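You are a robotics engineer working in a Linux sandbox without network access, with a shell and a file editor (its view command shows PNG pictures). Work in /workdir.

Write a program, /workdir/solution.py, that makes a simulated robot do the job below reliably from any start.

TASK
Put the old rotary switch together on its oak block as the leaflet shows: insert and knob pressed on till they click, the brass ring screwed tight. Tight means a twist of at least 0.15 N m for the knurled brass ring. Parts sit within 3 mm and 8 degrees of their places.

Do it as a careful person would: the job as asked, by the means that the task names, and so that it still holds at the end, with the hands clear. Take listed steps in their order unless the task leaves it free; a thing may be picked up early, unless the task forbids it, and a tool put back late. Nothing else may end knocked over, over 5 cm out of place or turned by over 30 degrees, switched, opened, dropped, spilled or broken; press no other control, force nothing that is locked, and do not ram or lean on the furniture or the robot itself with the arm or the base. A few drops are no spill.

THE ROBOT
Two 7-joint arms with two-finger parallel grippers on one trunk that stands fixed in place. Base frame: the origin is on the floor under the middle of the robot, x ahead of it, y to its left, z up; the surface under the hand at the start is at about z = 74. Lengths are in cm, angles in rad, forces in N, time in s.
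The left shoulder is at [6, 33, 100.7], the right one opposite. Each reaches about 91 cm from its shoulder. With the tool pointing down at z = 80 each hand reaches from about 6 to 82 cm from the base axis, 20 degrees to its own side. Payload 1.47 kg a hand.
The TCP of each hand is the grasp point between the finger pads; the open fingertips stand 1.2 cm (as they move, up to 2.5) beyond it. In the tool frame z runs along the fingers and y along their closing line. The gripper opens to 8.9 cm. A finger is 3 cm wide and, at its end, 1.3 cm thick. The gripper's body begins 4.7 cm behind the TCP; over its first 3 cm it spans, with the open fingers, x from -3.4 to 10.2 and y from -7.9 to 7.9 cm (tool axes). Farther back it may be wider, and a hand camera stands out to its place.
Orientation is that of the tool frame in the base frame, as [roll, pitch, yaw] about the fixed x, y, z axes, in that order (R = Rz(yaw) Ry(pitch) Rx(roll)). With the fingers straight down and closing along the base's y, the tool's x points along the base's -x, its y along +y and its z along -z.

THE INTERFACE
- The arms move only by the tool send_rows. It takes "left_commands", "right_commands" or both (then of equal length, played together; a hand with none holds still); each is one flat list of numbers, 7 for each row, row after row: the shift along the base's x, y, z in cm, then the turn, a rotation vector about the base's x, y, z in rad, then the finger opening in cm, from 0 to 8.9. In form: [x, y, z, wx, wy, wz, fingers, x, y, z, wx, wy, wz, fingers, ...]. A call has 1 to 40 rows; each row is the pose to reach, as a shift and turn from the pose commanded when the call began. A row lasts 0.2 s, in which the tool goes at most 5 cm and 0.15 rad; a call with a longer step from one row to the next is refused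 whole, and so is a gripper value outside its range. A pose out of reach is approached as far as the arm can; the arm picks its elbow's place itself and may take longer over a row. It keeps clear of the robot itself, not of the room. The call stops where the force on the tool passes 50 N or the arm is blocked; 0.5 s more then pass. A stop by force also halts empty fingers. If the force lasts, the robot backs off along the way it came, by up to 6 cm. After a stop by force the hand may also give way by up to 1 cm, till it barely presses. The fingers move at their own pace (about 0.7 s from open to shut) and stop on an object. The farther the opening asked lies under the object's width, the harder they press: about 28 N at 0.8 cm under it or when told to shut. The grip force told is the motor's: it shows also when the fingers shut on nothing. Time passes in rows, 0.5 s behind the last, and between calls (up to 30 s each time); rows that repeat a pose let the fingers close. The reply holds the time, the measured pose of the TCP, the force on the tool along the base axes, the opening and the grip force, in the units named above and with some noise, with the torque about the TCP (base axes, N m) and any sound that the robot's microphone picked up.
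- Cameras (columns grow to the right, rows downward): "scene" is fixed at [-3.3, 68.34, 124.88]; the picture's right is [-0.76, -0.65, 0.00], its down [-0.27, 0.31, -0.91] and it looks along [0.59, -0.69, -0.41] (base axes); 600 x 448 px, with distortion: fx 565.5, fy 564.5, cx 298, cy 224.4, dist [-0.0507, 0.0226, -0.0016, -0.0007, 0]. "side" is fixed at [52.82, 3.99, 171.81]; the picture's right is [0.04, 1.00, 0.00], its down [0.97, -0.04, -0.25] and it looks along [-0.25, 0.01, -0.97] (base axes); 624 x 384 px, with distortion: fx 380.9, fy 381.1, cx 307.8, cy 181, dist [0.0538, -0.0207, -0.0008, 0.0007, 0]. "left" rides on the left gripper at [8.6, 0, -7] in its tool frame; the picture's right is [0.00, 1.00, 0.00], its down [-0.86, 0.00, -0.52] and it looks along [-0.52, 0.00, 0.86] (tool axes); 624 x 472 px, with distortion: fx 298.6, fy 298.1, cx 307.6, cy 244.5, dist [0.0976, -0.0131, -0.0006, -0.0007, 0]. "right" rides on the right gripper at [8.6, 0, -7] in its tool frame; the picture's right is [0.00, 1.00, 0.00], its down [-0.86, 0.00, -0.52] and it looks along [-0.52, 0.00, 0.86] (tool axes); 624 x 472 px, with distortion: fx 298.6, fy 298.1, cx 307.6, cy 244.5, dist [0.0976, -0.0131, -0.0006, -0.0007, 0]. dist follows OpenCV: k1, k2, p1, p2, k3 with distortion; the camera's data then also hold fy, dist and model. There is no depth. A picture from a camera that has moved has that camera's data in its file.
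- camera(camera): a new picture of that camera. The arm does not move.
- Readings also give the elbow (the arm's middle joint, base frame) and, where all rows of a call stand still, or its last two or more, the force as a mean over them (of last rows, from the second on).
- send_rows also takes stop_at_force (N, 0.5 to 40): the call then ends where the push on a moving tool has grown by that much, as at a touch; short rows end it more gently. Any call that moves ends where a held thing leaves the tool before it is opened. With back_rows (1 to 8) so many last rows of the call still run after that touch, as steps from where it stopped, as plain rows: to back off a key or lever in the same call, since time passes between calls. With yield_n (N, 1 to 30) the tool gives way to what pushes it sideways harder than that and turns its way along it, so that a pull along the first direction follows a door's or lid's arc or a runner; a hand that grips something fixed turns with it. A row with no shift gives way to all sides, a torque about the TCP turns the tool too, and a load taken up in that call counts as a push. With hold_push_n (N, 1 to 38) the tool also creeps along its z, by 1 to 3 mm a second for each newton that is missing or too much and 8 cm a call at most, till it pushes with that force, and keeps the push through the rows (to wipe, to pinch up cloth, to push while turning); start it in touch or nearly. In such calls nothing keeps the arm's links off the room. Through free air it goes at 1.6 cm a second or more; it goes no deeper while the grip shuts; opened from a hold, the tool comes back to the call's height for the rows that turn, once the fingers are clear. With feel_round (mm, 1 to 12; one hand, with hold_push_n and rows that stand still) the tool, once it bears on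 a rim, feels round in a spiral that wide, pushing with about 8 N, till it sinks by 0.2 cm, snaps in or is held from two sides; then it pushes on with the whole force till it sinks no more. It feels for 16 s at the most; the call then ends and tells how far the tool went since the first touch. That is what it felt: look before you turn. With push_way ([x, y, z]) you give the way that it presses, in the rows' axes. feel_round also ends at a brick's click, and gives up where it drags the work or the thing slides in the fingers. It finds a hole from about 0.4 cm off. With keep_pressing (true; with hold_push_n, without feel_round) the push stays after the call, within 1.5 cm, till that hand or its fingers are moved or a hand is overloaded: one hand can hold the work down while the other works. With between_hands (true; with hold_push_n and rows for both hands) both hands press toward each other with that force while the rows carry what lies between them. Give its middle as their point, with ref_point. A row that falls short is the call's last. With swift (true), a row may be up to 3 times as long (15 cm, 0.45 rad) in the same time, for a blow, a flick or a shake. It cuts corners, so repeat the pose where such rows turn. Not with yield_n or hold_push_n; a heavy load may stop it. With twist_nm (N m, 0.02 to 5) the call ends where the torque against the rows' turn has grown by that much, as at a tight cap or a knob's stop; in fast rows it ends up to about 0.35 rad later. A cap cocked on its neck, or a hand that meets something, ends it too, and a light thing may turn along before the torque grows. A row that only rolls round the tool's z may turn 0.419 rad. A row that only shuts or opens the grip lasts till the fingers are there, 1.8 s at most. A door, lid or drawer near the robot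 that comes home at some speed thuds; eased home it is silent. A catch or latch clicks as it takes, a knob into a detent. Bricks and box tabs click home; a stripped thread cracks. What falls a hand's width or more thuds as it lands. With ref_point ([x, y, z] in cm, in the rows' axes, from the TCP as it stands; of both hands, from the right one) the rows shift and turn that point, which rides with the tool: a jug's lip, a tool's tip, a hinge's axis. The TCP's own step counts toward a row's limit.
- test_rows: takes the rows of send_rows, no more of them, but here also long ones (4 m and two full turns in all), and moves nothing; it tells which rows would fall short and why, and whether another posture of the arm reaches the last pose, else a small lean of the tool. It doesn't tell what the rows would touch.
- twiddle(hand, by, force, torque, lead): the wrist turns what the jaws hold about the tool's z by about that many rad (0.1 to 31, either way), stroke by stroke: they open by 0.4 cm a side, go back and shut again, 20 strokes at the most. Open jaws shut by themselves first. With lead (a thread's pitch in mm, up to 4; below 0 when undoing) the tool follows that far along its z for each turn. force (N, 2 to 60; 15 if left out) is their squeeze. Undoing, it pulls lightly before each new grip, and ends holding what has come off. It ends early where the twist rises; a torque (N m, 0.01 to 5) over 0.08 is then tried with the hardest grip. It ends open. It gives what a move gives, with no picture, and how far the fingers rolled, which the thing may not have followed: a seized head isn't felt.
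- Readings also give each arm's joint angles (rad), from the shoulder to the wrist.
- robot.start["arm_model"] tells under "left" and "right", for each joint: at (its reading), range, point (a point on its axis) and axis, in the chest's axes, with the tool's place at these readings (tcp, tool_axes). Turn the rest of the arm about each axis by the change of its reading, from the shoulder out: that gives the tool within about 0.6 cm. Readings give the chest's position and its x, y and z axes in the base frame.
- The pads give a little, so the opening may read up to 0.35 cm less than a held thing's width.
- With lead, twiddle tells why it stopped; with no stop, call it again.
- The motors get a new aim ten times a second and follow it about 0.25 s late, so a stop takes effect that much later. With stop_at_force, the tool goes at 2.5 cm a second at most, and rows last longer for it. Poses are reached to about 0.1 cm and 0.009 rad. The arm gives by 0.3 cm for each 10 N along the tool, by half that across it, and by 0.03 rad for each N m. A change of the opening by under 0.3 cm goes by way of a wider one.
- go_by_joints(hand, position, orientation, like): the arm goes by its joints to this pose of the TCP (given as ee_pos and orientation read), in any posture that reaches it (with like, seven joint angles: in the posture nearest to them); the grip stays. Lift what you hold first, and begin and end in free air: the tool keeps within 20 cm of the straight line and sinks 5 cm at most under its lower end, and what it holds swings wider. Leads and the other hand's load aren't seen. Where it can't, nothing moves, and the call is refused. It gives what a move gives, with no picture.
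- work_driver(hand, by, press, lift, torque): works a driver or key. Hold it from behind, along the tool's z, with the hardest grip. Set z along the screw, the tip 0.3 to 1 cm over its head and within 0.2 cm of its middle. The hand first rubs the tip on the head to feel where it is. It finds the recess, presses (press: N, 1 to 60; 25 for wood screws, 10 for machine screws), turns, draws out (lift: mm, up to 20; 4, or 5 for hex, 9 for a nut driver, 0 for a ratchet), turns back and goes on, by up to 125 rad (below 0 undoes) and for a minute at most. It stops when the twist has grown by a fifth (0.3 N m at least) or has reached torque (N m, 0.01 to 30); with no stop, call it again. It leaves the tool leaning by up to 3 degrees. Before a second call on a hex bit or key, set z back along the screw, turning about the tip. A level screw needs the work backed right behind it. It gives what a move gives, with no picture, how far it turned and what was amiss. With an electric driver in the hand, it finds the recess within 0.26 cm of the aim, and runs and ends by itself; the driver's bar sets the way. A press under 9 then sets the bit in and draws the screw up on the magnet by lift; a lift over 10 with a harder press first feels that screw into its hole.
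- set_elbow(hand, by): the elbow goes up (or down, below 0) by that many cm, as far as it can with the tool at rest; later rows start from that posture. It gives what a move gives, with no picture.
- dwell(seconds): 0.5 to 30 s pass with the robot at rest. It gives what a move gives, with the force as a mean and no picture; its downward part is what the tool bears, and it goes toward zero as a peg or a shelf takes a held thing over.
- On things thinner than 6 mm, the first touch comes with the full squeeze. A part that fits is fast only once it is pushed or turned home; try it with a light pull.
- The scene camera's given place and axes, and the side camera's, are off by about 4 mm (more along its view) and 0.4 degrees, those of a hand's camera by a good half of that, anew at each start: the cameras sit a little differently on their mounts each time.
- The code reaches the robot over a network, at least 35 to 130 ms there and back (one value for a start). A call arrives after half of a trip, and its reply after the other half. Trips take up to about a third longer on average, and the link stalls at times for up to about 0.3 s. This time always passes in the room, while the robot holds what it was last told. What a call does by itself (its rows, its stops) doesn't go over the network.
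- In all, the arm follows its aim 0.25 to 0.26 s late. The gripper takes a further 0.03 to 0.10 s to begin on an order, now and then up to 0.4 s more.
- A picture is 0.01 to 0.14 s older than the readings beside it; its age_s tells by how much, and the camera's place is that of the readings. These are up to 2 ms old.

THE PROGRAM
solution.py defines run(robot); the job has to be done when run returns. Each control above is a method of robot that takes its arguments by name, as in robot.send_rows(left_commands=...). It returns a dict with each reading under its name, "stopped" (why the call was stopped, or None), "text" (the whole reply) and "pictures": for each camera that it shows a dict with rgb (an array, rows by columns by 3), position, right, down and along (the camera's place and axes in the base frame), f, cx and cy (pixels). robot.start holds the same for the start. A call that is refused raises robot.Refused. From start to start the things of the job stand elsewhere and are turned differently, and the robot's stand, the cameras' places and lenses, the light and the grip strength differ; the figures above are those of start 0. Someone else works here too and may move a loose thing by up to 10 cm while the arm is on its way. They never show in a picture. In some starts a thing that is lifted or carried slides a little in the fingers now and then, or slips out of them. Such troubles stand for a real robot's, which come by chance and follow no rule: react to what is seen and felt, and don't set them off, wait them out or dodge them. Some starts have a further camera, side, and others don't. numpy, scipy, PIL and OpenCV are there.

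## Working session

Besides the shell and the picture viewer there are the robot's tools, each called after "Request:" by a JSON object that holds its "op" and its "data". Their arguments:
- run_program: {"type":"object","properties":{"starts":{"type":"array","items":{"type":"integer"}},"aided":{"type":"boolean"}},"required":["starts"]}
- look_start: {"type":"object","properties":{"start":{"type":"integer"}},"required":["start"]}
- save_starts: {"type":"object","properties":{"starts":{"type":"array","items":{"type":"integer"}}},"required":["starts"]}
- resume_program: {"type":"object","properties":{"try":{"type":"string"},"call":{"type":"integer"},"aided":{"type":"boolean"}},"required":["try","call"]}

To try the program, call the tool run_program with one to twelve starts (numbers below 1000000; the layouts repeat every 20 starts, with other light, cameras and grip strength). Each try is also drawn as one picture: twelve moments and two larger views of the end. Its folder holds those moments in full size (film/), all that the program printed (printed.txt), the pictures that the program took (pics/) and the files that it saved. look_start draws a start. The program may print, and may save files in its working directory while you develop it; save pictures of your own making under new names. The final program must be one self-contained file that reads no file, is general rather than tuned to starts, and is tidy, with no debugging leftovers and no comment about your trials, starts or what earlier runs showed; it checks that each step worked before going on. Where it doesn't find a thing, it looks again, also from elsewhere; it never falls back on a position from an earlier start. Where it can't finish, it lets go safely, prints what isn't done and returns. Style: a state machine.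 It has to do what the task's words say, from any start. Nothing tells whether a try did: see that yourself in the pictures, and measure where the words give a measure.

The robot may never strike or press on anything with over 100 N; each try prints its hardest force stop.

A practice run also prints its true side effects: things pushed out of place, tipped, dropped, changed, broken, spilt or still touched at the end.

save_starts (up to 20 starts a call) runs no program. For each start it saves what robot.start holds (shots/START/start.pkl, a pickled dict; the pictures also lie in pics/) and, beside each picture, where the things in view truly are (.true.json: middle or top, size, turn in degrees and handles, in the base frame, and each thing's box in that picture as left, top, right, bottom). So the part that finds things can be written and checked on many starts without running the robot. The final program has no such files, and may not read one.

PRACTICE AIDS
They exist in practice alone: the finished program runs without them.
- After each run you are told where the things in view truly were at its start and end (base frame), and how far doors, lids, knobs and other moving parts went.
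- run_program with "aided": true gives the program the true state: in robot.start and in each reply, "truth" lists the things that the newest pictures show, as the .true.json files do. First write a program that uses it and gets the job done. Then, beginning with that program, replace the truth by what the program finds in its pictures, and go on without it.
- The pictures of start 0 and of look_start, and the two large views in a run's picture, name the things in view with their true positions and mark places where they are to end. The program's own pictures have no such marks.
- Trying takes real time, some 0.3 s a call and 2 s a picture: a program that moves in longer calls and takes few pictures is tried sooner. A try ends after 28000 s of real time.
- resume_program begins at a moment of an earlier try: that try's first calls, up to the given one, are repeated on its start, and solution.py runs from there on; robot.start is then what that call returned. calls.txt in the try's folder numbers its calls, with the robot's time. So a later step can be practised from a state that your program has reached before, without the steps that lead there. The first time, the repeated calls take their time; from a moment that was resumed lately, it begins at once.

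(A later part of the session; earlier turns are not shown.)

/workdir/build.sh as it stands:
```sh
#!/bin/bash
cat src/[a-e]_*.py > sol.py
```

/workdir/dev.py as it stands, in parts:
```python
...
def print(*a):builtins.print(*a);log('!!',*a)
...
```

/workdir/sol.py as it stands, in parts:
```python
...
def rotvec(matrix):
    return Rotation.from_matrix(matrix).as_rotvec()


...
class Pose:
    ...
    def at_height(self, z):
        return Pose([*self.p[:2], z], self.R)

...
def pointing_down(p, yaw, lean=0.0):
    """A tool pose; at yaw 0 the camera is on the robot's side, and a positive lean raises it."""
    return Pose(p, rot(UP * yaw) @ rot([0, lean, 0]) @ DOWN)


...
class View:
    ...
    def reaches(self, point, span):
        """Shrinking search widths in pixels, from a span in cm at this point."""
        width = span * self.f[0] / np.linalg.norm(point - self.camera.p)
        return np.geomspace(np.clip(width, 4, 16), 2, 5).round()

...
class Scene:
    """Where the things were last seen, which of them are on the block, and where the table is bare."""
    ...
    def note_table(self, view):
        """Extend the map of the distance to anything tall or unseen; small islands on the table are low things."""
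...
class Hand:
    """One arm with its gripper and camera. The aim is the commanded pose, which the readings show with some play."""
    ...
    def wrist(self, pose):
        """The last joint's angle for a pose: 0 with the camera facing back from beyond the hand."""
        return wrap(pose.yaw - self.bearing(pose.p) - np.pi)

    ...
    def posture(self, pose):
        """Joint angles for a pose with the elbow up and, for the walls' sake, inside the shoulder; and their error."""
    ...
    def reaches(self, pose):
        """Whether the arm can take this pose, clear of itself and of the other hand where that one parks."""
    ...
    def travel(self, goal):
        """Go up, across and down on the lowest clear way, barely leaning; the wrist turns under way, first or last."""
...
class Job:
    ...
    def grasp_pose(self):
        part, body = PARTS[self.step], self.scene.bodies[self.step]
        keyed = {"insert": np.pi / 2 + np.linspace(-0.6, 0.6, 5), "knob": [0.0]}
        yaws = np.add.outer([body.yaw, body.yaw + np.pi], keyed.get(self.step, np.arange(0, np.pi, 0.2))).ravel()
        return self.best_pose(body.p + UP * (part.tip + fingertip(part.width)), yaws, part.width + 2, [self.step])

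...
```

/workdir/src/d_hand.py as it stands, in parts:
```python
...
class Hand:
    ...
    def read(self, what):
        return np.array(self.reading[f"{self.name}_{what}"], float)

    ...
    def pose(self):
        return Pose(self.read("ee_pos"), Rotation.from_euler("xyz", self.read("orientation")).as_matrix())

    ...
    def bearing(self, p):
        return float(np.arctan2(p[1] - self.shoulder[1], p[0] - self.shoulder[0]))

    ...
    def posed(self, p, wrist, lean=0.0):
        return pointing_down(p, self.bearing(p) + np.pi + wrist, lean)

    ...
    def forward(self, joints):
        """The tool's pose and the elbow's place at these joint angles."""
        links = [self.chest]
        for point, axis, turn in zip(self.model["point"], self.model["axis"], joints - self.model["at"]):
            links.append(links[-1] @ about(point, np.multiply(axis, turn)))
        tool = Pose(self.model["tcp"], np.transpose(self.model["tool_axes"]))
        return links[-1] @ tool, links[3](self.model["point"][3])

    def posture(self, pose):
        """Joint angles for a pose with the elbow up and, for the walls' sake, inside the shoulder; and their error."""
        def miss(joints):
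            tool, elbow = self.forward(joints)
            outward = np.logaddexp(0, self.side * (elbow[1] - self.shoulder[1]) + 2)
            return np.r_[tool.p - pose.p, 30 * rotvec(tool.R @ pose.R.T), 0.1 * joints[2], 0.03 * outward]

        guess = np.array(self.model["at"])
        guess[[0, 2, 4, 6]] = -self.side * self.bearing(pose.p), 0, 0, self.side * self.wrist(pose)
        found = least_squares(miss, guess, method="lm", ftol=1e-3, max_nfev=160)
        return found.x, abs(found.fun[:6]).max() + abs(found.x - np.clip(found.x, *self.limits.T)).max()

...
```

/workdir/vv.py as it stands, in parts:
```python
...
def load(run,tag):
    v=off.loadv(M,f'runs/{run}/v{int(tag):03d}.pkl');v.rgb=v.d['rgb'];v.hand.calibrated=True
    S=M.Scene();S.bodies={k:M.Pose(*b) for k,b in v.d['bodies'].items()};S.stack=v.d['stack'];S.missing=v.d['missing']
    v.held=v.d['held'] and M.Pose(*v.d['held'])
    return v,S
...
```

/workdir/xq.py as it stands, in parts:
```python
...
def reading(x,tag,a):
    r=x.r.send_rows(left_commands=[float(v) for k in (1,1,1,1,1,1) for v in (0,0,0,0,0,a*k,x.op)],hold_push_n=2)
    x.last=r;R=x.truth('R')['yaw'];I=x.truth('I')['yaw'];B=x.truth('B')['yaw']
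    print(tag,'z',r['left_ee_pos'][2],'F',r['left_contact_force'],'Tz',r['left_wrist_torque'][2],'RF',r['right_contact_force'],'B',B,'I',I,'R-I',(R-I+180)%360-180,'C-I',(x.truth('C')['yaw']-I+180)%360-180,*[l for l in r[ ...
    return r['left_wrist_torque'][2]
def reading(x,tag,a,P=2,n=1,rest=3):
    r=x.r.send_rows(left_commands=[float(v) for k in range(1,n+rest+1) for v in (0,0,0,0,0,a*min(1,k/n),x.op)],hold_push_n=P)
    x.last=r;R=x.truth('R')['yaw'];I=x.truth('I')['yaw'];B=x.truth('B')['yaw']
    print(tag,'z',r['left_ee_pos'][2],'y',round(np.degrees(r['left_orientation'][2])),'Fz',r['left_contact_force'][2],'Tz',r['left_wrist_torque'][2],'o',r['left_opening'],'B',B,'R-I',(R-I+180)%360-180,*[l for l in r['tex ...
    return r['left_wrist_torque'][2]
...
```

View /workdir/tmp/g.png

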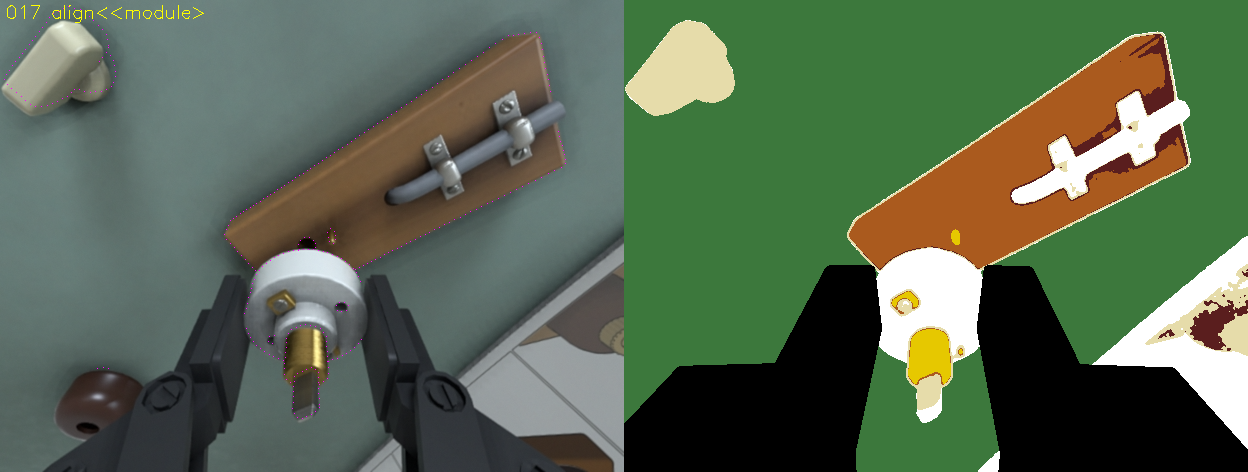

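```bash
cd /workdir && ls shots | tr '\n' ' '; cat > t16.py <<'E'
import pickle,time,numpy as np,sol as M
from collections import Counter
class R: pass
r=R();r.start=pickle.load(open('shots/1/start.pkl','rb'))
S=M.Scene();H=M.Hand(r,'right',S,Counter())
np.set_printoptions(precision=2,suppress=True,linewidth=200)
print(H.limits.T,H.shoulder)
for y in range(-180,180,15):
    out=[]
    for z in (76.7,88):
        q=M.pointing_down((38.7,8.3,z),np.radians(y));j,e=H.posture(q);out+=[j,round(e,3),H.reaches(q)]
    print(y,round(H.wrist(q),2),*out)
E
python t16.py; grep -c 'out of reach' runs/03[2-8]*/log.txt | grep -v ':0'; sed -n '40,53p' runs/038_start201/log.txt | grep SEE; grep -m3 'SEE.*insert' runs/038_start201/log.txt
```

```text
0 1 10 11 12 13 14 15 16 17 18 19 2 3 4 5 6 7 8 9 [[-2.95 -1.92 -2.95  0.05 -1.6   0.15 -2.95]
 [ 2.95  1.96  2.95  3.06  1.6   2.6   2.95]] [  6.02 -32.99 100.73]
-180 -0.9 [ 0.9   0.49 -0.    2.01 -0.    0.64  0.9 ] 0.0 True [ 0.9   0.28 -0.    1.95 -0.    0.92  0.9 ] 0.0 True
-165 -0.64 [ 0.9   0.49 -0.    2.01 -0.    0.64  0.64] 0.0 True [ 0.9   0.28 -0.    1.94 -0.    0.92  0.64] 0.0 True
-150 -0.38 [ 0.9   0.49 -0.    2.01 -0.    0.64  0.38] 0.0 True [ 0.9   0.28 -0.    1.94 -0.    0.92  0.38] 0.0 True
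-135 -0.12 [ 0.9   0.49 -0.    2.01 -0.    0.64  0.12] 0.0 True [ 0.9   0.28 -0.    1.94 -0.    0.92  0.12] 0.0 True
-120 0.15 [ 0.9   0.49 -0.    2.01 -0.    0.64 -0.15] 0.0 True [ 0.9   0.28 -0.    1.94 -0.    0.92 -0.15] 0.0 True
-105 0.41 [ 0.9   0.49 -0.    2.01 -0.    0.64 -0.41] 0.0 True [ 0.9   0.28 -0.    1.94 -0.    0.92 -0.41] 0.0 True
-90 0.67 [ 0.9   0.49 -0.    2.01 -0.    0.64 -0.67] 0.0 True [ 0.9   0.28 -0.    1.94 -0.    0.92 -0.67] 0.0 True
-75 0.93 [ 0.9   0.49 -0.    2.01 -0.    0.64 -0.93] 0.0 True [ 0.9   0.28 -0.    1.94 -0.    0.92 -0.93] 0.0 True
-60 1.19 [ 0.9   0.49 -0.    2.01 -0.    0.64 -1.19] 0.0 True [ 0.9   0.28 -0.    1.94 -0.    0.92 -1.19] 0.0 True
-45 1.45 [ 0.9   0.49 -0.    2.01 -0.    0.64 -1.45] 0.0 True [ 0.9   0.28 -0.    1.94 -0.    0.92 -1.45] 0.0 True
-30 1.72 [ 0.9   0.49 -0.    2.01 -0.    0.64 -1.72] 0.0 True [ 0.9   0.28 -0.    1.94 -0.    0.92 -1.72] 0.0 True
-15 1.98 [ 0.9   0.49 -0.    2.01 -0.    0.64 -1.98] 0.0 True [ 0.9   0.28 -0.    1.94 -0.    0.92 -1.98] 0.0 True
0 2.24 [ 0.9   0.49 -0.    2.01 -0.    0.64 -2.24] 0.0 True [ 0.9   0.28 -0.    1.94 -0.    0.92 -2.24] 0.0 True
15 2.5 [ 0.9   0.49 -0.    2.01 -0.    0.64 -2.5 ] 0.0 True [ 0.9   0.28 -0.    1.94 -0.    0.92 -2.5 ] 0.0 True
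30 2.76 [ 0.9   0.49 -0.    2.01 -0.    0.64 -2.76] 0.0 True [ 0.9   0.28 -0.    1.94 -0.    0.92 -2.76] 0.0 True
45 3.03 [ 0.9   0.49 -0.    2.01 -0.    0.64 -3.03] 0.071 False [ 0.9   0.28 -0.    1.94 -0.    0.92 -3.03] 0.071 False
60 -3.0 [ 0.9   0.49 -0.    2.01 -0.    0.64  3.  ] 0.042 False [ 0.9   0.28 -0.    1.94 -0.    0.92  3.  ] 0.042 False
75 -2.73 [ 0.9   0.49 -0.    2.01 -0.    0.64  2.73] 0.0 True [ 0.9   0.28 -0.    1.94 -0.    0.92  2.73] 0.0 True
90 -2.47 [ 0.9   0.49 -0.    2.01 -0.    0.64  2.47] 0.0 True [ 0.9   0.28 -0.    1.94 -0.    0.92  2.47] 0.0 True
105 -2.21 [ 0.9   0.49 -0.    2.01 -0.    0.64  2.21] 0.0 True [ 0.9   0.28 -0.    1.94 -0.    0.92  2.21] 0.0 True
120 -1.95 [ 0.9   0.49 -0.    2.01 -0.    0.64  1.95] 0.0 True [ 0.9   0.28 -0.    1.94 -0.    0.92  1.95] 0.0 True
135 -1.69 [ 0.9   0.49 -0.    2.01 -0.    0.64  1.69] 0.0 True [ 0.9   0.28 -0.    1.94 -0.    0.92  1.69] 0.0 True
150 -1.42 [ 0.9   0.49 -0.    2.01 -0.    0.64  1.43] 0.0 True [ 0.9   0.28 -0.    1.94 -0.    0.92  1.43] 0.0 True
165 -1.16 [ 0.9   0.49 -0.    2.01 -0.    0.64  1.16] 0.0 True [ 0.9   0.28 -0.    1.94 -0.    0.92  1.16] 0.0 True
runs/033_start1/log.txt:1
runs/036_start135/log.txt:2
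runs/038_start201/log.txt:1
  SEE search block True [0.95] <[38.86, -1.38, 74.0] -28.5>  err=[0.12, 0.54, 0.0]/1
  SEE search block True [0.98] <[38.49, -1.67, 74.0] -28.5>  err=[-0.25, 0.25, 0.0]/1
  SEE search block True [0.94] <[38.18, -2.04, 74.0] -28.6>  err=[-0.56, -0.13, 0.0]/0
  SEE search block True [0.93] <[38.1, -1.58, 74.0] -28.7>  err=[-0.64, 0.33, 0.0]/0
  SEE search insert True [0.97] <[38.47, 8.36, 74.0] 85.9>  err=[-0.23, 0.06, -0.0]/-0
  SEE search_anyhow insert True [0.93, 0.87, 0.54] <[38.73, 8.3, 74.0] 102.3>  err=[0.03, 0.0, 0.0]/16
  SEE search insert True [0.94] <[38.73, 8.26, 74.0] 86.1>  err=[0.03, -0.04, -0.0]/0
```

Request:
{"op": "save_starts", "data": {"starts": [201]}}

```text
shots/201: start.pkl, pics/000_scene.true.json, pics/000_right.true.json, pics/000_left.true.json, pics/000_side.true.json
```

```bash
cd /workdir && cat > t16.py <<'E'
import pickle,time,numpy as np,sol as M,vv
from collections import Counter
class R: pass
r=R();r.start=pickle.load(open('shots/201/start.pkl','rb'))
v,S=vv.load('038_start201',7)
for t in range(4):S.note_table(vv.load('038_start201',t)[0])
H=M.Hand(r,'right',S,Counter());H.mount=v.hand.mount;H.aim=v.tool
np.set_printoptions(precision=2,suppress=True,linewidth=200)
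H.reading=dict(H.reading);H.reading['right_joint angles']=H.posture(H.aim)[0];H.reading['right_opening']=6.6
print(H.aim.p,H.aim.lean,H.posture(H.aim),S.bodies['insert'].p)
J=M.Job(r);J.scene=S;J.hand=H
g=J.grasp_pose();print(g.p,np.degrees(g.yaw),H.wrist(g))
p0=H.posture
def p(q):
    j,e=p0(q)
    if e>0.03:print('bad',q.p,H.wrist(q),q.lean,j,e)
    return j,e
H.posture=p;H.swing=lambda q:print('swing',q.p);H.rise=lambda z:0
H.travel(g.at_height(88))
E
python t16.py 2>&1 | tail -22; sed -n 53p runs/038_start201/log.txt | cut -c1-130
```

```text
[44.32 -4.85 86.06] -0.251 (array([ 0.55,  0.25, -0.  ,  2.04,  0.25,  1.01,  0.86]), np.float64(5.563400229391391e-08)) [38.47  8.36 74.  ]
Traceback (most recent call last):
  File "/workdir/t16.py", line 12, in <module>
    g=J.grasp_pose();print(g.p,np.degrees(g.yaw),H.wrist(g))
  File "/workdir/sol.py", line 1152, in grasp_pose
    return self.best_pose(body.p + UP * (part.tip + fingertip(part.width)), yaws, part.width + 2, [self.step])
           ~~~~~~~~~~~~~~^^^^^^^^^^^^^^^^^^^^^^^^^^^^^^^^^^^^^^^^^^^^^^^^^^^^^^^^^^^^^^^^^^^^^^^^^^^^^^^^^^^^^
  File "/workdir/sol.py", line 1146, in best_pose
    return hand.choose([pointing_down(p, yaw) for yaw in yaws], merit)
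           ~~~~~~~~~~~^^^^^^^^^^^^^^^^^^^^^^^^^^^^^^^^^^^^^^^^^^^^^^^^
  File "/workdir/sol.py", line 846, in choose
    raise Setback("out of reach")
sol.Setback: out of reach
  [48] r grip<grasp [44.31, -4.82, 86.1] y153 F[-0.1, 0.0, 0.3] Tz0.02 o6.58 g0 E[16, -27, 128] j0.9 block=[38.74, -1.92, 74.0]/-2
```

```bash
cd /workdir && sed -i '/^g=J.grasp_pose/,$d' t16.py && cat >> t16.py <<'E'
for y in range(-180,180,45):
    out=[]
    for z in (76.7,88):
        q=M.pointing_down((38.47,8.36,z),np.radians(y));j,e=H.posture(q);out+=[j,round(e,3),H.reaches(q)]
    print(y,round(H.wrist(q),2),*out)
print(H.model['at'],H.shoulder)
E
python t16.py
```

```text
[44.32 -4.85 86.06] -0.251 (array([ 0.55,  0.25, -0.  ,  2.04,  0.25,  1.01,  0.86]), np.float64(5.563400229391391e-08)) [38.47  8.36 74.  ]
-180 -0.9 [ 0.91  0.96 -0.    1.17  3.14 -1.01 -2.24] 1.542 False [ 0.9   0.28 -0.    1.95  0.    0.92  0.9 ] 0.0 True
-135 -0.12 [ 0.91  0.96 -0.    1.17  3.14 -1.01 -3.02] 1.542 False [ 0.9   0.28 -0.    1.95  0.    0.92  0.12] 0.0 True
-90 0.67 [ 0.9   0.96 -0.    1.17  3.14 -1.01 -3.81] 1.542 False [ 0.9   0.28 -0.    1.95  0.    0.92 -0.67] 0.0 True
-45 1.45 [ 0.9   0.96 -0.    1.17  3.14 -1.01 -4.59] 1.639 False [ 0.9   0.28 -0.    1.95  0.    0.92 -1.45] 0.0 True
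0 2.24 [ 0.91  0.96 -0.    1.17  3.14 -1.01 -5.38] 2.424 False [ 0.9   0.28 -0.    1.95  0.    0.92 -2.24] 0.0 True
45 3.02 [ 0.91  0.96 -0.    1.17  3.14 -1.01 -6.16] 3.209 False [ 0.9   0.28 -0.    1.95  0.    0.92 -3.02] 0.068 False
90 -2.48 [ 0.91  0.96 -0.    1.17  3.14 -1.01 -0.67] 1.542 False [ 0.91  0.28 -0.    1.95  0.    0.92  2.48] 0.0 True
135 -1.69 [ 0.91  0.96 -0.    1.17  3.14 -1.01 -1.45] 1.542 False [ 0.91  0.28 -0.    1.95  0.    0.92  1.69] 0.0 True
[-1.80083, -0.48904, 1.53502, 1.78914, 0.49759, 1.39417, 2.7756] [  5.99 -32.99 100.69]
```

```bash
cd /workdir && python - <<'E'
import re
p='src/d_hand.py';s=open(p).read()
s=s.replace('''        guess = np.array(self.model["at"])
        guess[[0, 2, 4, 6]] = -self.side * self.bearing(pose.p), 0, 0, self.side * self.wrist(pose)
''','''        guess = [-self.side * self.bearing(pose.p), 0.4, 0, 1.8, 0, 0.95, self.side * self.wrist(pose)]
''')
open(p,'w').write(s)
E
./build.sh; cat > t17.py <<'E'
import pickle,time,numpy as np,sol as M
from collections import Counter
from scipy.optimize import least_squares
class R: pass
rng=np.random.default_rng(0);np.set_printoptions(precision=2,suppress=True,linewidth=200)
bad=Counter()
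for st in (201,8,3):
  r=R();r.start=pickle.load(open(f'shots/{st}/start.pkl','rb'))
  for hn in ('left','right'):
    H=M.Hand(r,hn,M.Scene(),Counter())
    for k in range(150):
        lean=0 if k%2 else rng.uniform(-.9,1.4)
        q=H.posed([rng.uniform(24,66),rng.uniform(-42,30)*-H.side,rng.uniform(76,105)],rng.uniform(-2.8,2.8),lean)
        j,e=H.posture(q);bad['n']+=1
        if e>0.03:
            bad['fail',lean==0]+=1
            def miss(joints):
                tool,elbow=H.forward(joints);outward=np.logaddexp(0,H.side*(elbow[1]-H.shoulder[1])+2)
                return np.r_[tool.p-q.p,30*M.rotvec(tool.R@q.R.T),0.1*joints[2],0.03*outward]
            for t in range(3):
                g=np.array([-H.side*H.bearing(q.p),.4,0,1.8,0,.95,H.side*H.wrist(q)])+rng.normal(0,.25,7)
                f=least_squares(miss,g,method='lm',ftol=1e-3,max_nfev=300)
                if abs(f.fun[:6]).max()+abs(f.x-np.clip(f.x,*H.limits.T)).max()<0.03:
                    bad['local',lean==0]+=1;print(q.p,round(H.wrist(q),2),round(lean,2),j,f.x);break
print(bad)
E
python t17.py
```

```text
[ 24.51 -28.02 104.28] 0.42 1.08 [ 1.93  0.45  0.    4.18  1.04 -1.81  1.34] [-1.99 -1.59 -0.    2.98  0.89  2.61 -2.09]
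Counter({'n': 900, ('fail', False): 98, ('fail', True): 42, ('local', False): 1})
```

```bash
cd /workdir && wc -l src/*.py && cat build.sh mk.sh && cat src/a_geometry.py src/b_vision.py
```

```text
  240 src/a_geometry.py
  290 src/b_vision.py
  200 src/c_scene.py
  206 src/d_hand.py
  535 src/e_job.py
 1471 total
#!/bin/bash
cat src/[a-e]_*.py > sol.py
#!/bin/bash
cd /workdir; ./build.sh; cat sol.py dev.py $@ > solution.py; python -m py_compile solution.py
"""Put the rotary switch together on its oak block: insert, cover, screw ring and wing knob.

Things are found in the hand cameras' pictures by their colours and then measured by fitting their outlines.
A state machine fetches one part after the other, seats it, and checks it by sound, force and sight.
Lengths are in cm, angles in rad, forces in N and torques in N m.
"""
import re
from collections import Counter, namedtuple
from enum import Enum, auto

import cv2
import numpy as np
from scipy.ndimage import gaussian_filter1d
from scipy.optimize import least_squares
from scipy.spatial import ConvexHull
from scipy.spatial.transform import Rotation

TABLE = 74.0
UP = np.array([0.0, 0.0, 1.0])
DOWN = np.diag([-1.0, 1.0, -1.0])


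# ---------------------------------------------------------------- poses

def rot(vector):
    return cv2.Rodrigues(np.asarray(vector, float))[0]


def rotvec(matrix):
    return Rotation.from_matrix(matrix).as_rotvec()


def wrap(angle, period=2 * np.pi):
    return (angle + period / 2) % period - period / 2


class Pose:
    def __init__(self, p=(0, 0, 0), R=np.eye(3)):
        self.p, self.R = np.array(p, float), np.array(R, float)

    def __matmul__(self, other):
        return Pose(self.p + self.R @ other.p, self.R @ other.R)

    def __call__(self, points):
        return np.asarray(points) @ self.R.T + self.p

    def inverse(self):
        return Pose(-self.R.T @ self.p, self.R.T)

    def shifted(self, by):
        return Pose(self.p + by, self.R)

    def at_height(self, z):
        return Pose([*self.p[:2], z], self.R)

    @property
    def yaw(self):
        return float(np.arctan2(-self.R[0, 1], self.R[1, 1]))

    @property
    def tilt(self):
        return float(np.arccos(np.clip(self.R[2, 2], -1, 1)))

    @property
    def lean(self):
        return float(np.arcsin(np.clip(self.R[2, 0], -1, 1)))


def upright(p, yaw=0.0):
    return Pose(p, rot(UP * yaw))


def about(pivot, turn):
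    R = rot(turn)
    return Pose(pivot - R @ pivot, R)


def pointing_down(p, yaw, lean=0.0):
    """A tool pose; at yaw 0 the camera is on the robot's side, and a positive lean raises it."""
    return Pose(p, rot(UP * yaw) @ rot([0, lean, 0]) @ DOWN)


# ---------------------------------------------------------------- shapes

# Hues as (log red/green, log green/blue), counted from the table's own hue.
HUES = {"table": (0, 0), "white": (0.10, -0.04), "cream": (0.15, 0.09), "oak": (0.40, 0.28), "brown": (0.36, 0.04),
        "brass": (0.29, 0.47), "blue": (-0.4, -0.6)}
COLOUR = {name: index for index, name in enumerate([*HUES, "unknown"])}
PALE = {COLOUR["white"], COLOUR["cream"]}


def lathe(profile, x=0.0, facets=48):
    a = np.arange(facets) * 2 * np.pi / facets
    return np.vstack([np.c_[x + r * np.cos(a), r * np.sin(a), np.full(facets, z)] for r, z in profile])


def box(xs, ys, zs):
    return np.array([[x, y, z] for x in xs for y in ys for z in zs], float)


class Piece:
    """A convex piece of a thing, or the flat mouth of a hole. Only traced pieces have an exact outline."""

    def __init__(self, points, colour="unknown", traced=True, solid=True):
        self.points, self.colour, self.traced, self.solid = points, COLOUR[colour], traced, solid
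        self.planes = np.unique(ConvexHull(points).equations.round(6), axis=0) if solid else None

    def distance(self, points):
        return (points @ self.planes[:, :3].T + self.planes[:, 3]).max(1)

    def hides(self, eye, points):
        a = self.planes[:, :3] @ eye + self.planes[:, 3] + 0.012
        b = (points - eye) @ self.planes[:, :3].T
        t = -a / np.where(abs(b) < 1e-9, 1e-9, b)
        return np.where(b < 0, t, 0).max(1) < np.minimum(np.where(b >= 0, t, 1).min(1), 0.995)


def screened(eye, points, bodies, own=None):
    """Which of the points a solid piece hides from the eye; the bodies are pairs of pieces and their pose."""
    out = np.zeros(len(points), bool)
    for pieces, pose in bodies:
        back = pose.inverse()
        for piece in pieces:
            if piece.solid and piece is not own:
                out |= piece.hides(back(eye), back(points))
    return out


def hole(radius, z, x=0.0):
    return Piece(lathe([(radius, z)], x, 32), solid=False)


def block_shape():
    """The origin lies under the switch's axis, and x runs toward the cable's end."""
    body = np.vstack([box((-3.4, 11.8), (-2.77, 2.77), (0.13, 1.87)), box((-3.27, 11.67), (-2.9, 2.9), (0.13, 1.87)),
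                      box((-3.27, 11.67), (-2.77, 2.77), (0, 2.0))])
    pin = [(0.19, 2.0), (0.19, 2.8), (0.15, 2.98), (0.06, 3.1)]
    return [Piece(body, "oak"), hole(0.49, 2.0), Piece(box((3.9, 12.0), (-0.5, 0.5), (2.0, 3.0)), "white", False),
            *(Piece(lathe(pin, x, 12), "brass") for x in (-1.5, 1.5))]


def insert_shape():
    blade = np.vstack([box((-0.35, 0.35), (-0.14, 0.14), (3.62, 4.7)), box((-0.23, 0.23), (-0.04, 0.04), (4.89,))])
    return [Piece(lathe([(2.25, 0), (2.3, 0.05), (2.3, 1.53), (2.25, 1.58)]), "white"),
            hole(0.228, 1.58, -1.51), hole(0.228, 1.58, 1.51), Piece(lathe([(1.1, 1.58), (1.1, 2.3)]), "white", False),
            Piece(lathe([(0.69, 2.3), (0.69, 3.62)]), "brass"), Piece(blade, "white")]


def cover_shape():
    dome = [(1.5 + 1.13 * np.cos(t), 1.42 + 1.28 * np.sin(t)) for t in np.linspace(0, np.pi / 2, 7)]
    return [Piece(lathe([(2.7, 0)] + dome), "brown"), hole(0.748, 2.7)]


def ring_shape():
    return [Piece(lathe([(1.24, 0), (1.297, 0.06), (1.297, 0.84), (1.24, 0.9)]), "brass"), hole(0.728, 0.9)]


def knob_shape():
    side = [(1.42, 0.6, 0.08), (2.0, 1.3, 0.08), (2.0, 2.09, -0.08), (1.6, 2.49, -0.08)]
    wing = [box((-x, x), (-0.42, 0.42), (z,)) for x, z, _ in side]
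    wing += [box((0.08 - x, x - 0.08), (-0.5, 0.5), (z + inward,)) for x, z, inward in side]
    return [Piece(lathe([(1.09, 0), (1.09, 0.58), (0.7, 1.0)]), "cream"), Piece(np.vstack(wing), "cream")]


SHAPES = {"block": block_shape(), "insert": insert_shape(), "cover": cover_shape(), "ring": ring_shape(),
          "knob": knob_shape()}
CLOUDS = {name: np.vstack([piece.points for piece in pieces if piece.solid]) for name, pieces in SHAPES.items()}
RING_TURNED_OVER = Pose([0, 0, 0.9], DOWN)

# Grip width; the heights over the part's foot of the fingertips, and between which its sides can be held; the tilt
# from which it still rights itself; the foot's height over the table where it meets the switch, where it comes to
# rest, and where it ends; whether it is keyed, so that it fits two ways only and clicks.
Part = namedtuple("Part", "width tip waist tipping entry rest seat keyed")
PARTS = {"insert": Part(4.6, 0.35, (0.2, 1.4), 0.75, 3.1, 2.0, 2.0, True),
         "cover": Part(5.3, 0.35, (0.1, 1.1), 0.75, 6.9, 2.0, 2.0, False),
         "ring": Part(2.55, 0.2, (0.08, 0.82), 0.6, 6.9, 5.3, 4.7, False),
         "knob": Part(1.0, 1.0, (1.4, 2.0), 0.3, 6.9, 5.7, 5.7, True)}


def fingertip(opening):
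    """How far the fingertips stand beyond the TCP."""
    return np.sqrt(5.5 ** 2 - (opening / 2 - 0.9) ** 2) - 3.0


def finger_shape(opening):
    pieces, tip, inner = [], fingertip(opening), opening / 2
    for s in (-1, 1):
        pad = box((-1.6, 1.6), (s * (inner - 0.08), s * (inner + 1.5)), (tip - 5.5, tip + 0.1))
        link = np.vstack([box((-2, 2), (s * inner, s * (inner + 3.4)), (tip - 6, tip - 4.4)),
                          box((-2, 2), (s * 1.0, s * 6.0), (-6,))])
        pieces += [Piece(pad, traced=False), Piece(link, traced=False)]
    return pieces


def hand_balls(opening):
    """Balls (x, y, z, radius) that enclose the gripper, its camera and the wrist."""
    y, tip = opening / 2, fingertip(opening)
    half = [(*centre, 0.2) for centre in box(np.linspace(-1.3, 1.3, 4), (y + 0.2, y + 1.1), tip - np.r_[0.2, 1.2, 2.4])]
    half += [(0, y + 1.3, -2.8, 1.9), (0, 7, -6.2, 2.1), (0, 2.2, -7.5, 3.4), (0, 1.8, -12, 3.8)]
    middle = [(9, 0, -7.9, 2.3), (5.5, 0, -10.5, 1.3), (-4.4, 0, -9.7, 2.2), (0, 0, -17, 4.2), (0, 0, -25, 9.0)]
    return np.vstack([half, np.multiply(half, (1, -1, 1, 1)), middle])


def reach_down(opening, lean):
    """How far the leaning hand reaches below its TCP."""
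    x, _, z, radius = hand_balls(opening).T
    return (np.multiply.outer(np.cos(lean), z) - np.multiply.outer(np.sin(lean), x) + radius).max(-1)


def regrips(name, body):
    """Ways to take a part that lies anyhow and to set it down better by leaning the hand, the best first.

    Each is a tool pose, the part's width there, and the lean to end with. A part on its head goes onto its side
    first; but the cover would roll back from there, so it is turned until it tips upright by itself.
    """
    wanted, cloud = np.pi / 2 * (body.tilt > 2.6 and name != "cover"), CLOUDS[name]
    leans = np.linspace(-0.9, 1.4, 24)
    first, aside, bite = (grid.reshape(-1, 1) for grid in np.meshgrid(
        leans[:-2], (-1.1, -0.8, -0.4, 0, 0.4, 0.8, 1.1), (0.3, 0.5, 0.9)))
    along, across = np.c_[np.sin(first), np.cos(first)], np.c_[np.cos(first), -np.sin(first)]
    raised = np.stack([np.sin(first - leans), np.cos(first - leans)], -1)
    ways = []
    for yaw in np.arange(0, 2 * np.pi, 0.1):
        local = upright([0, 0, TABLE], yaw).inverse() @ body
        closing, points = abs(local.R[1]), local(cloud)
        skew = np.arccos(min(1, closing.max() if name == "knob" else max(closing[2], np.hypot(*closing[:2]))))
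        if skew > 0.45:
            continue
        width, ends = np.ptp(points[:, 1]), local(np.outer(PARTS[name].waist, UP))[:, ::2]
        tcp = ends[(along @ ends.T).argmax(1)] + aside * across + (fingertip(width) - bite) * along
        hanging = (raised * tcp[:, None]).sum(2) - (raised @ points[:, ::2].T).min(2)
        fall = np.maximum(reach_down(width, leans) + 0.1 - hanging, 0)
        left = abs(np.arccos(np.clip(raised @ local.R[::2, 2], -1, 1)) - wanted)
        cost = (3 * left + 30 * np.maximum(left - PARTS[name].tipping, 0) + 1.5 * fall + 2 * skew - 0.6 * bite
                + 0.5 * aside ** 2 + 0.2 * (first ** 2 + leans ** 2))
        free = tcp[:, 1:] - reach_down(width, first) > 0.1
        ways += [(*row, points[:, 1].min() + width / 2, yaw, width)
                 for row in np.c_[cost.min(1), tcp, first, leans[cost.argmin(1)]][free[:, 0]]]
    for _, x, z, lean, final, y, yaw, width in sorted(ways):
        yield upright([0, 0, TABLE], yaw) @ pointing_down([x, y, z], 0, lean), width, final


# ---------------------------------------------------------------- pictures

CELL = 0.25
CORNER = np.array([14.0, -66.0])
GRID = np.stack(np.meshgrid(np.arange(280), np.arange(500), indexing="ij"), -1) * CELL + CORNER


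def paint(canvas, outline, value):
    cv2.fillConvexPoly(canvas, cv2.convexHull(np.round(np.clip(outline, -2000, 2000) * 8).astype(np.int32)),
                       int(value), shift=3)


def disc(radius):
    return cv2.getStructuringElement(cv2.MORPH_ELLIPSE, (2 * round(radius) + 1,) * 2)


class Patch:
    """A patch in a picture, given by the rays to its rim: its place and area as a low thing, and its tangent planes."""

    def __init__(self, eye, rays):
        middle = rays.mean(0) / np.linalg.norm(rays.mean(0))
        across = np.linalg.svd(middle[None])[2][1:]
        flat = (rays / (rays @ middle)[:, None]) @ across.T
        distance = (eye[2] - TABLE - 1.5) / max(-middle[2], 0.1)
        self.place = eye + distance * middle
        self.area = cv2.contourArea((distance * flat).astype(np.float32))
        ways = lathe([(1, 0)], facets=20)[:, :2]
        normals = ways @ across - np.outer((ways @ flat.T).max(1), middle)
        self.planes = np.c_[normals, normals @ eye]


class View:
    """One picture of a hand's camera, with each pixel's colour class."""

    def __init__(self, picture, hand, tool, opening):
        self.hand, self.tool, self.fingers = hand, tool, finger_shape(opening)
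        self.f = np.array([picture["f"], picture.get("fy", picture["f"])])
        self.centre = np.array([picture["cx"], picture["cy"]])
        self.dist = np.array(picture.get("dist", np.zeros(5)), float)
        rgb = picture["rgb"].astype(np.float32)
        r, g, b = rgb.transpose(2, 0, 1)
        self.channels = np.dstack([(r + g + b) / 3, 2 * (r - g), g - b])
        self.colours = self.classify(rgb)

    def classify(self, rgb):
        covered = np.zeros(rgb.shape[:2], np.uint8)
        for piece in self.fingers:
            paint(covered, self.project(self.tool(piece.points)), 1)
        r, g, b = np.log(cv2.GaussianBlur(rgb, (0, 0), 1.0) + 6).transpose(2, 0, 1)
        hue = np.dstack([r - g, g - b])
        sample = hue[covered == 0][::7]
        sample = sample[abs(sample[:, 0] - np.percentile(sample[:, 0], 20)) < 0.03]
        hue -= np.median(sample, axis=0)
        colours = np.argmin([((hue - known) ** 2).sum(2) for known in HUES.values()], axis=0).astype(np.uint8)
        colours[cv2.dilate(covered, disc(3)) > 0] = COLOUR["unknown"]
        return colours

    @property
    def camera(self):
        return self.tool @ self.hand.mount

    def pixels(self, local):
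        x, y = (local[:, :2] / np.maximum(local[:, 2:], 0.1)).T
        k1, k2, p1, p2, k3 = self.dist
        r2 = np.minimum(x * x + y * y, 3.0)
        s = 1 + r2 * (k1 + r2 * (k2 + r2 * k3))
        bent = np.c_[x * s + 2 * p1 * x * y + p2 * (r2 + 2 * x * x), y * s + p1 * (r2 + 2 * y * y) + 2 * p2 * x * y]
        return bent * self.f + self.centre

    def project(self, points):
        return self.pixels(self.camera.inverse()(np.atleast_2d(points)))

    def inside(self, uv, margin=4):
        size = np.array(self.colours.shape[::-1])
        return ((uv > margin) & (uv < size - 1 - margin)).all(1)

    def reaches(self, point, span):
        """Shrinking search widths in pixels, from a span in cm at this point."""
        width = span * self.f[0] / np.linalg.norm(point - self.camera.p)
        return np.geomspace(np.clip(width, 4, 16), 2, 5).round()

    def plan(self, height):
        """The colours as if seen from straight above, at this height over the table."""
        points = np.c_[GRID.reshape(-1, 2), np.full(GRID[..., 0].size, TABLE + height)]
        uv = np.clip(self.project(points), -9, 2000).reshape(GRID.shape).astype(np.float32)
        return cv2.remap(self.colours, uv, None, cv2.INTER_NEAREST, borderValue=COLOUR["unknown"])

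    def hidden(self, points, bodies, own=None):
        screens = [(self.fingers, self.tool)] + [(SHAPES[name], pose) for name, pose in bodies.items()]
        return screened(self.camera.p, points, screens, own)

    def outline(self, name, bodies, step=2.5):
        """The visible points of a thing's outline: in its own frame, in the picture, and their normals there."""
        pose, found = bodies[name], []
        to_camera = self.camera.inverse() @ pose
        for piece in SHAPES[name]:
            if not piece.traced:
                continue
            local = to_camera(piece.points)
            flat = (local[:, :2] / np.maximum(local[:, 2:], 0.1) * self.f).astype(np.float32)
            a = cv2.convexHull(flat, returnPoints=False).ravel()
            b = np.roll(a, -1)
            length = np.linalg.norm(flat[b] - flat[a], axis=1)
            run = np.r_[0, np.cumsum(length)]
            at = np.arange(0.5, min(run[-1], 3000), step)
            k = np.searchsorted(run, at, "right") - 1
            along = piece.points[b[k]] - piece.points[a[k]]
            points = piece.points[a[k]] + along * ((at - run[k]) / length[k])[:, None]
            along /= np.linalg.norm(along, axis=1, keepdims=True)
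            found.append(np.c_[points, along][~self.hidden(pose(points), bodies, piece)])
        points, along = np.hsplit(np.vstack(found), 2)
        uv = self.pixels(to_camera(points))
        t = self.pixels(to_camera(points + 0.01 * along)) - uv
        t /= np.linalg.norm(t, axis=1, keepdims=True) + 1e-9
        keep = self.inside(uv)
        return points[keep], uv[keep], np.c_[t[:, 1], -t[:, 0]][keep]

    def edges(self, uv, normal, reach):
        """How far along its normal each point is from the picture's nearest strong edge, and whether there is one."""
        s = np.arange(-reach - 2, reach + 2.01, 0.5)
        across = uv[:, None] + s[:, None] * normal[:, None]
        side = np.c_[-normal[:, 1], normal[:, 0]][:, None]
        profile = sum(cv2.remap(self.channels, (across + k * side).astype(np.float32), None, cv2.INTER_CUBIC,
                                borderMode=cv2.BORDER_REPLICATE) for k in (-1, 0, 1)) / 3
        slope = 2 * np.linalg.norm(gaussian_filter1d(profile, 1.2, axis=1, order=1), axis=2)
        peak = np.zeros(slope.shape, bool)
        peak[:, 4:-4] = (slope[:, 4:-4] >= slope[:, 3:-5]) & (slope[:, 4:-4] > slope[:, 5:-3])
        score = np.where(peak, slope * np.exp(-0.5 * (s / reach) ** 2), 0)
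        i, row = np.clip(score.argmax(1), 1, len(s) - 2), np.arange(len(uv))
        a, b, c = slope[row, i - 1], slope[row, i], slope[row, i + 1]
        return s[i] + 0.25 * (a - c) / np.minimum(a - 2 * b + c, -1e-6), score.max(1) > 3

    def agreement(self, names, bodies):
        """How well these things' visible area has their colours, with table round it; 0 if too little shows."""
        unknown = COLOUR["unknown"]
        drawn, whole = np.full(self.colours.shape, unknown, np.uint8), 0.0
        solid, others, above = (np.zeros_like(drawn) for _ in range(3))
        for name, pose in ((name, bodies[name]) for name in SHAPES if name in bodies):
            for piece in SHAPES[name]:
                uv = self.project(pose(piece.points))
                if name in names:
                    paint(drawn, uv, piece.colour)
                    paint(solid, uv, 1)
                    whole = max(whole, cv2.contourArea(cv2.convexHull(uv.astype(np.float32))))
                else:
                    paint(above if pose.p[2] > bodies[names[0]].p[2] + 1 else others, uv, 1)
        visible = (self.colours != unknown) & (above == 0)
        shown = visible & (drawn != unknown)
        rim = visible & (cv2.dilate(solid, disc(8)) > cv2.dilate(solid | others, disc(4)))
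        if shown.sum() < max(30, 0.4 * whole):
            return 0.0
        inner = KINSHIP[drawn[shown], self.colours[shown]].mean()
        return min(inner, (self.colours[rim] == COLOUR["table"]).mean() + 0.2) if rim.sum() > 50 else inner

    def patches(self, name, bodies):
        """The patches that have a part's colours and belong to none of these bodies."""
        own = {piece.colour for piece in SHAPES[name] if piece.solid}
        own |= PALE if own & PALE else own
        taken = np.zeros_like(self.colours)
        for piece, pose in ((piece, pose) for other, pose in bodies.items() for piece in SHAPES[other]):
            if piece.colour in own:
                paint(taken, self.project(pose(piece.points)), 1)
        mask = np.isin(self.colours, list(own)) & (cv2.dilate(taken, disc(2)) == 0)
        mask = cv2.morphologyEx(mask.astype(np.uint8), cv2.MORPH_OPEN, np.ones((4, 4)))
        for rim in cv2.findContours(mask, cv2.RETR_EXTERNAL, cv2.CHAIN_APPROX_NONE)[0]:
            flat = cv2.undistortPoints((rim - 0.5 - self.centre) / self.f, np.eye(3), self.dist)[:, 0]
            yield Patch(self.camera.p, np.c_[flat, np.ones(len(flat))] @ self.camera.R.T)

    def sample(self, points, bodies):
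        """The mean brightness, redness and yellowness at those of the points that show; not a number if none does."""
        uv = self.project(points)
        uv = uv[self.inside(uv) & ~self.hidden(points + 0.1 * UP, bodies)]
        if not len(uv):
            return np.full(3, np.nan)
        return cv2.remap(self.channels, uv[None].astype(np.float32), None, cv2.INTER_LINEAR)[0].mean(0)


def kinship():
    """How well a seen colour class stands for an expected one."""
    table = np.eye(len(COLOUR), dtype=np.float32)
    for a, b in (("white", "cream"), ("oak", "brass"), ("oak", "brown")):
        table[COLOUR[a], COLOUR[b]] = table[COLOUR[b], COLOUR[a]] = 0.4
    table[COLOUR["oak"], COLOUR["brown"]] = 0.9
    return table


KINSHIP = kinship()

# How freely a fit may shift along and turn about x, y and z.
LEVEL = (1.0, 1.0, 1e-4, 1e-4, 1e-4, 0.5)
ROUGHLY_LEVEL = (1.0, 1.0, 0.2, 1e-4, 1e-4, 0.5)
STACKED = (0.05, 0.05, 1.0, 1e-4, 1e-4, 0.3)
IN_HAND = (0.005, 0.05, 1.0, 0.01, 0.1, 0.1)
FREE = (1.0, 1.0, 1.0, 0.5, 0.5, 0.5)


def fit(views, names, bodies, span, freedom=LEVEL, axes=np.eye(3), calibrate=False):
    """Move the named bodies as one until their outlines lie on the pictures' edges, sought within span.

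    Returns the bodies and the share of the outline that found an edge; the share near the axis must keep up with it.
    With calibrate the camera's mount is fitted too.
    """
    bodies, hand = dict(bodies), views[0].hand
    prior = 1 / np.r_[freedom, [0.4] * 3, [0.006] * 3][:12 if calibrate else 6] ** 2
    moved = np.zeros(len(prior))
    for reach in views[0].reaches(bodies[names[0]].p, span):
        matches, central = [], []
        for view in views:
            for name in names:
                points, uv, normal = view.outline(name, bodies)
                if len(points):
                    offset, seen = view.edges(uv, normal, reach)
                    matches.append((view, name, points[seen], (uv + offset[:, None] * normal)[seen], normal[seen]))
                    central += [np.c_[np.linalg.norm(points[:, :2], axis=1) < 2.75, seen]]
        if sum(len(match[2]) for match in matches) < 12:
            return bodies, 0.0
        for _ in range(3):
            pivot, rows, errors = bodies[names[0]].p, [], []
            for view, name, points, target, normal in matches:
                camera, world = view.camera, bodies[name](points)
                local = camera.inverse()(world)
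                uv = view.pixels(local)
                g = np.stack([((view.pixels(local + e) - uv) * normal).sum(1) for e in np.eye(3) * 1e-4], 1) / 1e-4
                w = g @ camera.R.T
                rows.append(np.c_[w @ axes, np.cross(world - pivot, w) @ axes, -g, np.cross(g, local)])
                errors.append(((uv - target) * normal).sum(1))
            J, error = np.vstack(rows)[:, :len(prior)], np.concatenate(errors)
            weight = 1 / (1 + (error / max(0.4, reach / 5)) ** 2)
            normal_matrix = J.T @ (J * weight[:, None]) + np.diag(prior)
            step = -np.linalg.solve(normal_matrix, J.T @ (weight * error) + prior * moved)
            moved += step
            motion = about(pivot, axes @ step[3:6]).shifted(axes @ step[:3])
            bodies.update({name: motion @ bodies[name] for name in names})
            if calibrate:
                hand.mount = hand.mount @ Pose(step[6:9], rot(step[9:]))
    central, matched = np.vstack(central).T
    matched[matched] = abs(error) < 1.5
    return bodies, float(min(matched.mean(), matched[central].mean() + 0.25 if central.sum() > 30 else 1))


def candidates(plan, group, yaws, count=3):
    """Places (x, y, yaw) where the plan has the colours of a group of bodies, with bare table round them."""
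    reach = max(np.linalg.norm(pose(CLOUDS[name])[:, :2], axis=1).max() for name, pose in group.items())
    half, unknown = int((reach + 2) / CELL), COLOUR["unknown"]
    likeness = KINSHIP[:, plan]
    best, best_yaw = np.zeros(plan.shape, np.float32), np.zeros(plan.shape)
    for yaw in yaws:
        drawn, solid = np.full((2 * half + 1,) * 2, unknown, np.uint8), np.zeros((2 * half + 1,) * 2, np.uint8)
        for name, pose in group.items():
            for piece in SHAPES[name]:
                outline = (upright([0, 0, 0], yaw) @ pose)(piece.points)[:, 1::-1] / CELL + half
                paint(drawn, outline, piece.colour)
                paint(solid, outline, 1)
        rim = (cv2.dilate(solid, disc(1.75 / CELL)) - cv2.dilate(solid, disc(0.75 / CELL))).astype(np.float32)
        inner = sum(cv2.filter2D(likeness[c], -1, (drawn == c).astype(np.float32))
                    for c in np.unique(drawn) if c != unknown) / (drawn != unknown).sum()
        around = likeness[COLOUR["table"]] + 0.4 * likeness[unknown]
        score = inner * cv2.filter2D(around, -1, rim / rim.sum())
        best_yaw[score > best] = yaw
        best = np.maximum(best, score)
    found = []
    while len(found) < count and best.max() > 0.2:
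        cell = np.unravel_index(best.argmax(), best.shape)
        found.append((*GRID[cell], best_yaw[cell]))
        best[np.linalg.norm(GRID - GRID[cell], axis=2) < min(reach, 3)] = 0
    return found


def attitudes(name, patches, count=6):
    """Poses in which a part best fills these patches from several pictures: upright, on its head, and turned anyhow."""
    resting = [np.r_[-UP, -TABLE]] * 2 * len(patches)
    normals, offsets = np.hsplit(np.vstack([patch.planes for patch in patches] + resting), [3])
    turns, cloud = np.vstack([[np.eye(3), DOWN], Rotation.random(5000, 0).as_matrix()]), CLOUDS[name]
    local, bulge = normals @ turns, -np.inf
    for point in cloud[ConvexHull(cloud).vertices]:
        bulge = np.maximum(bulge, local @ point)
    room, weights = offsets.T - bulge, np.ones((len(turns), len(normals), 1))
    for scale in (1.0, 0.5, 0.3, 0.2, 0.15):
        weighted = (weights * normals).transpose(0, 2, 1)
        places = np.linalg.solve(weighted @ normals, weighted @ room[..., None])[..., 0]
        places[:, 2] = np.maximum(places[:, 2], TABLE + bulge[:, -1])
        weights = 1 / (1 + ((places @ normals.T - room)[..., None] / scale) ** 2)
    best = []
    for k in np.argsort(-weights.sum((1, 2))):
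        likeness = (np.diag(turns[k].T @ turns[other]) for other in best)
        if len(best) < count and all(z < 0.85 or name == "knob" and abs(x) < 0.85 for x, _, z in likeness):
            best.append(k)
    return [Pose(places[k], turns[k]) for k in [0, 1] + best]
```

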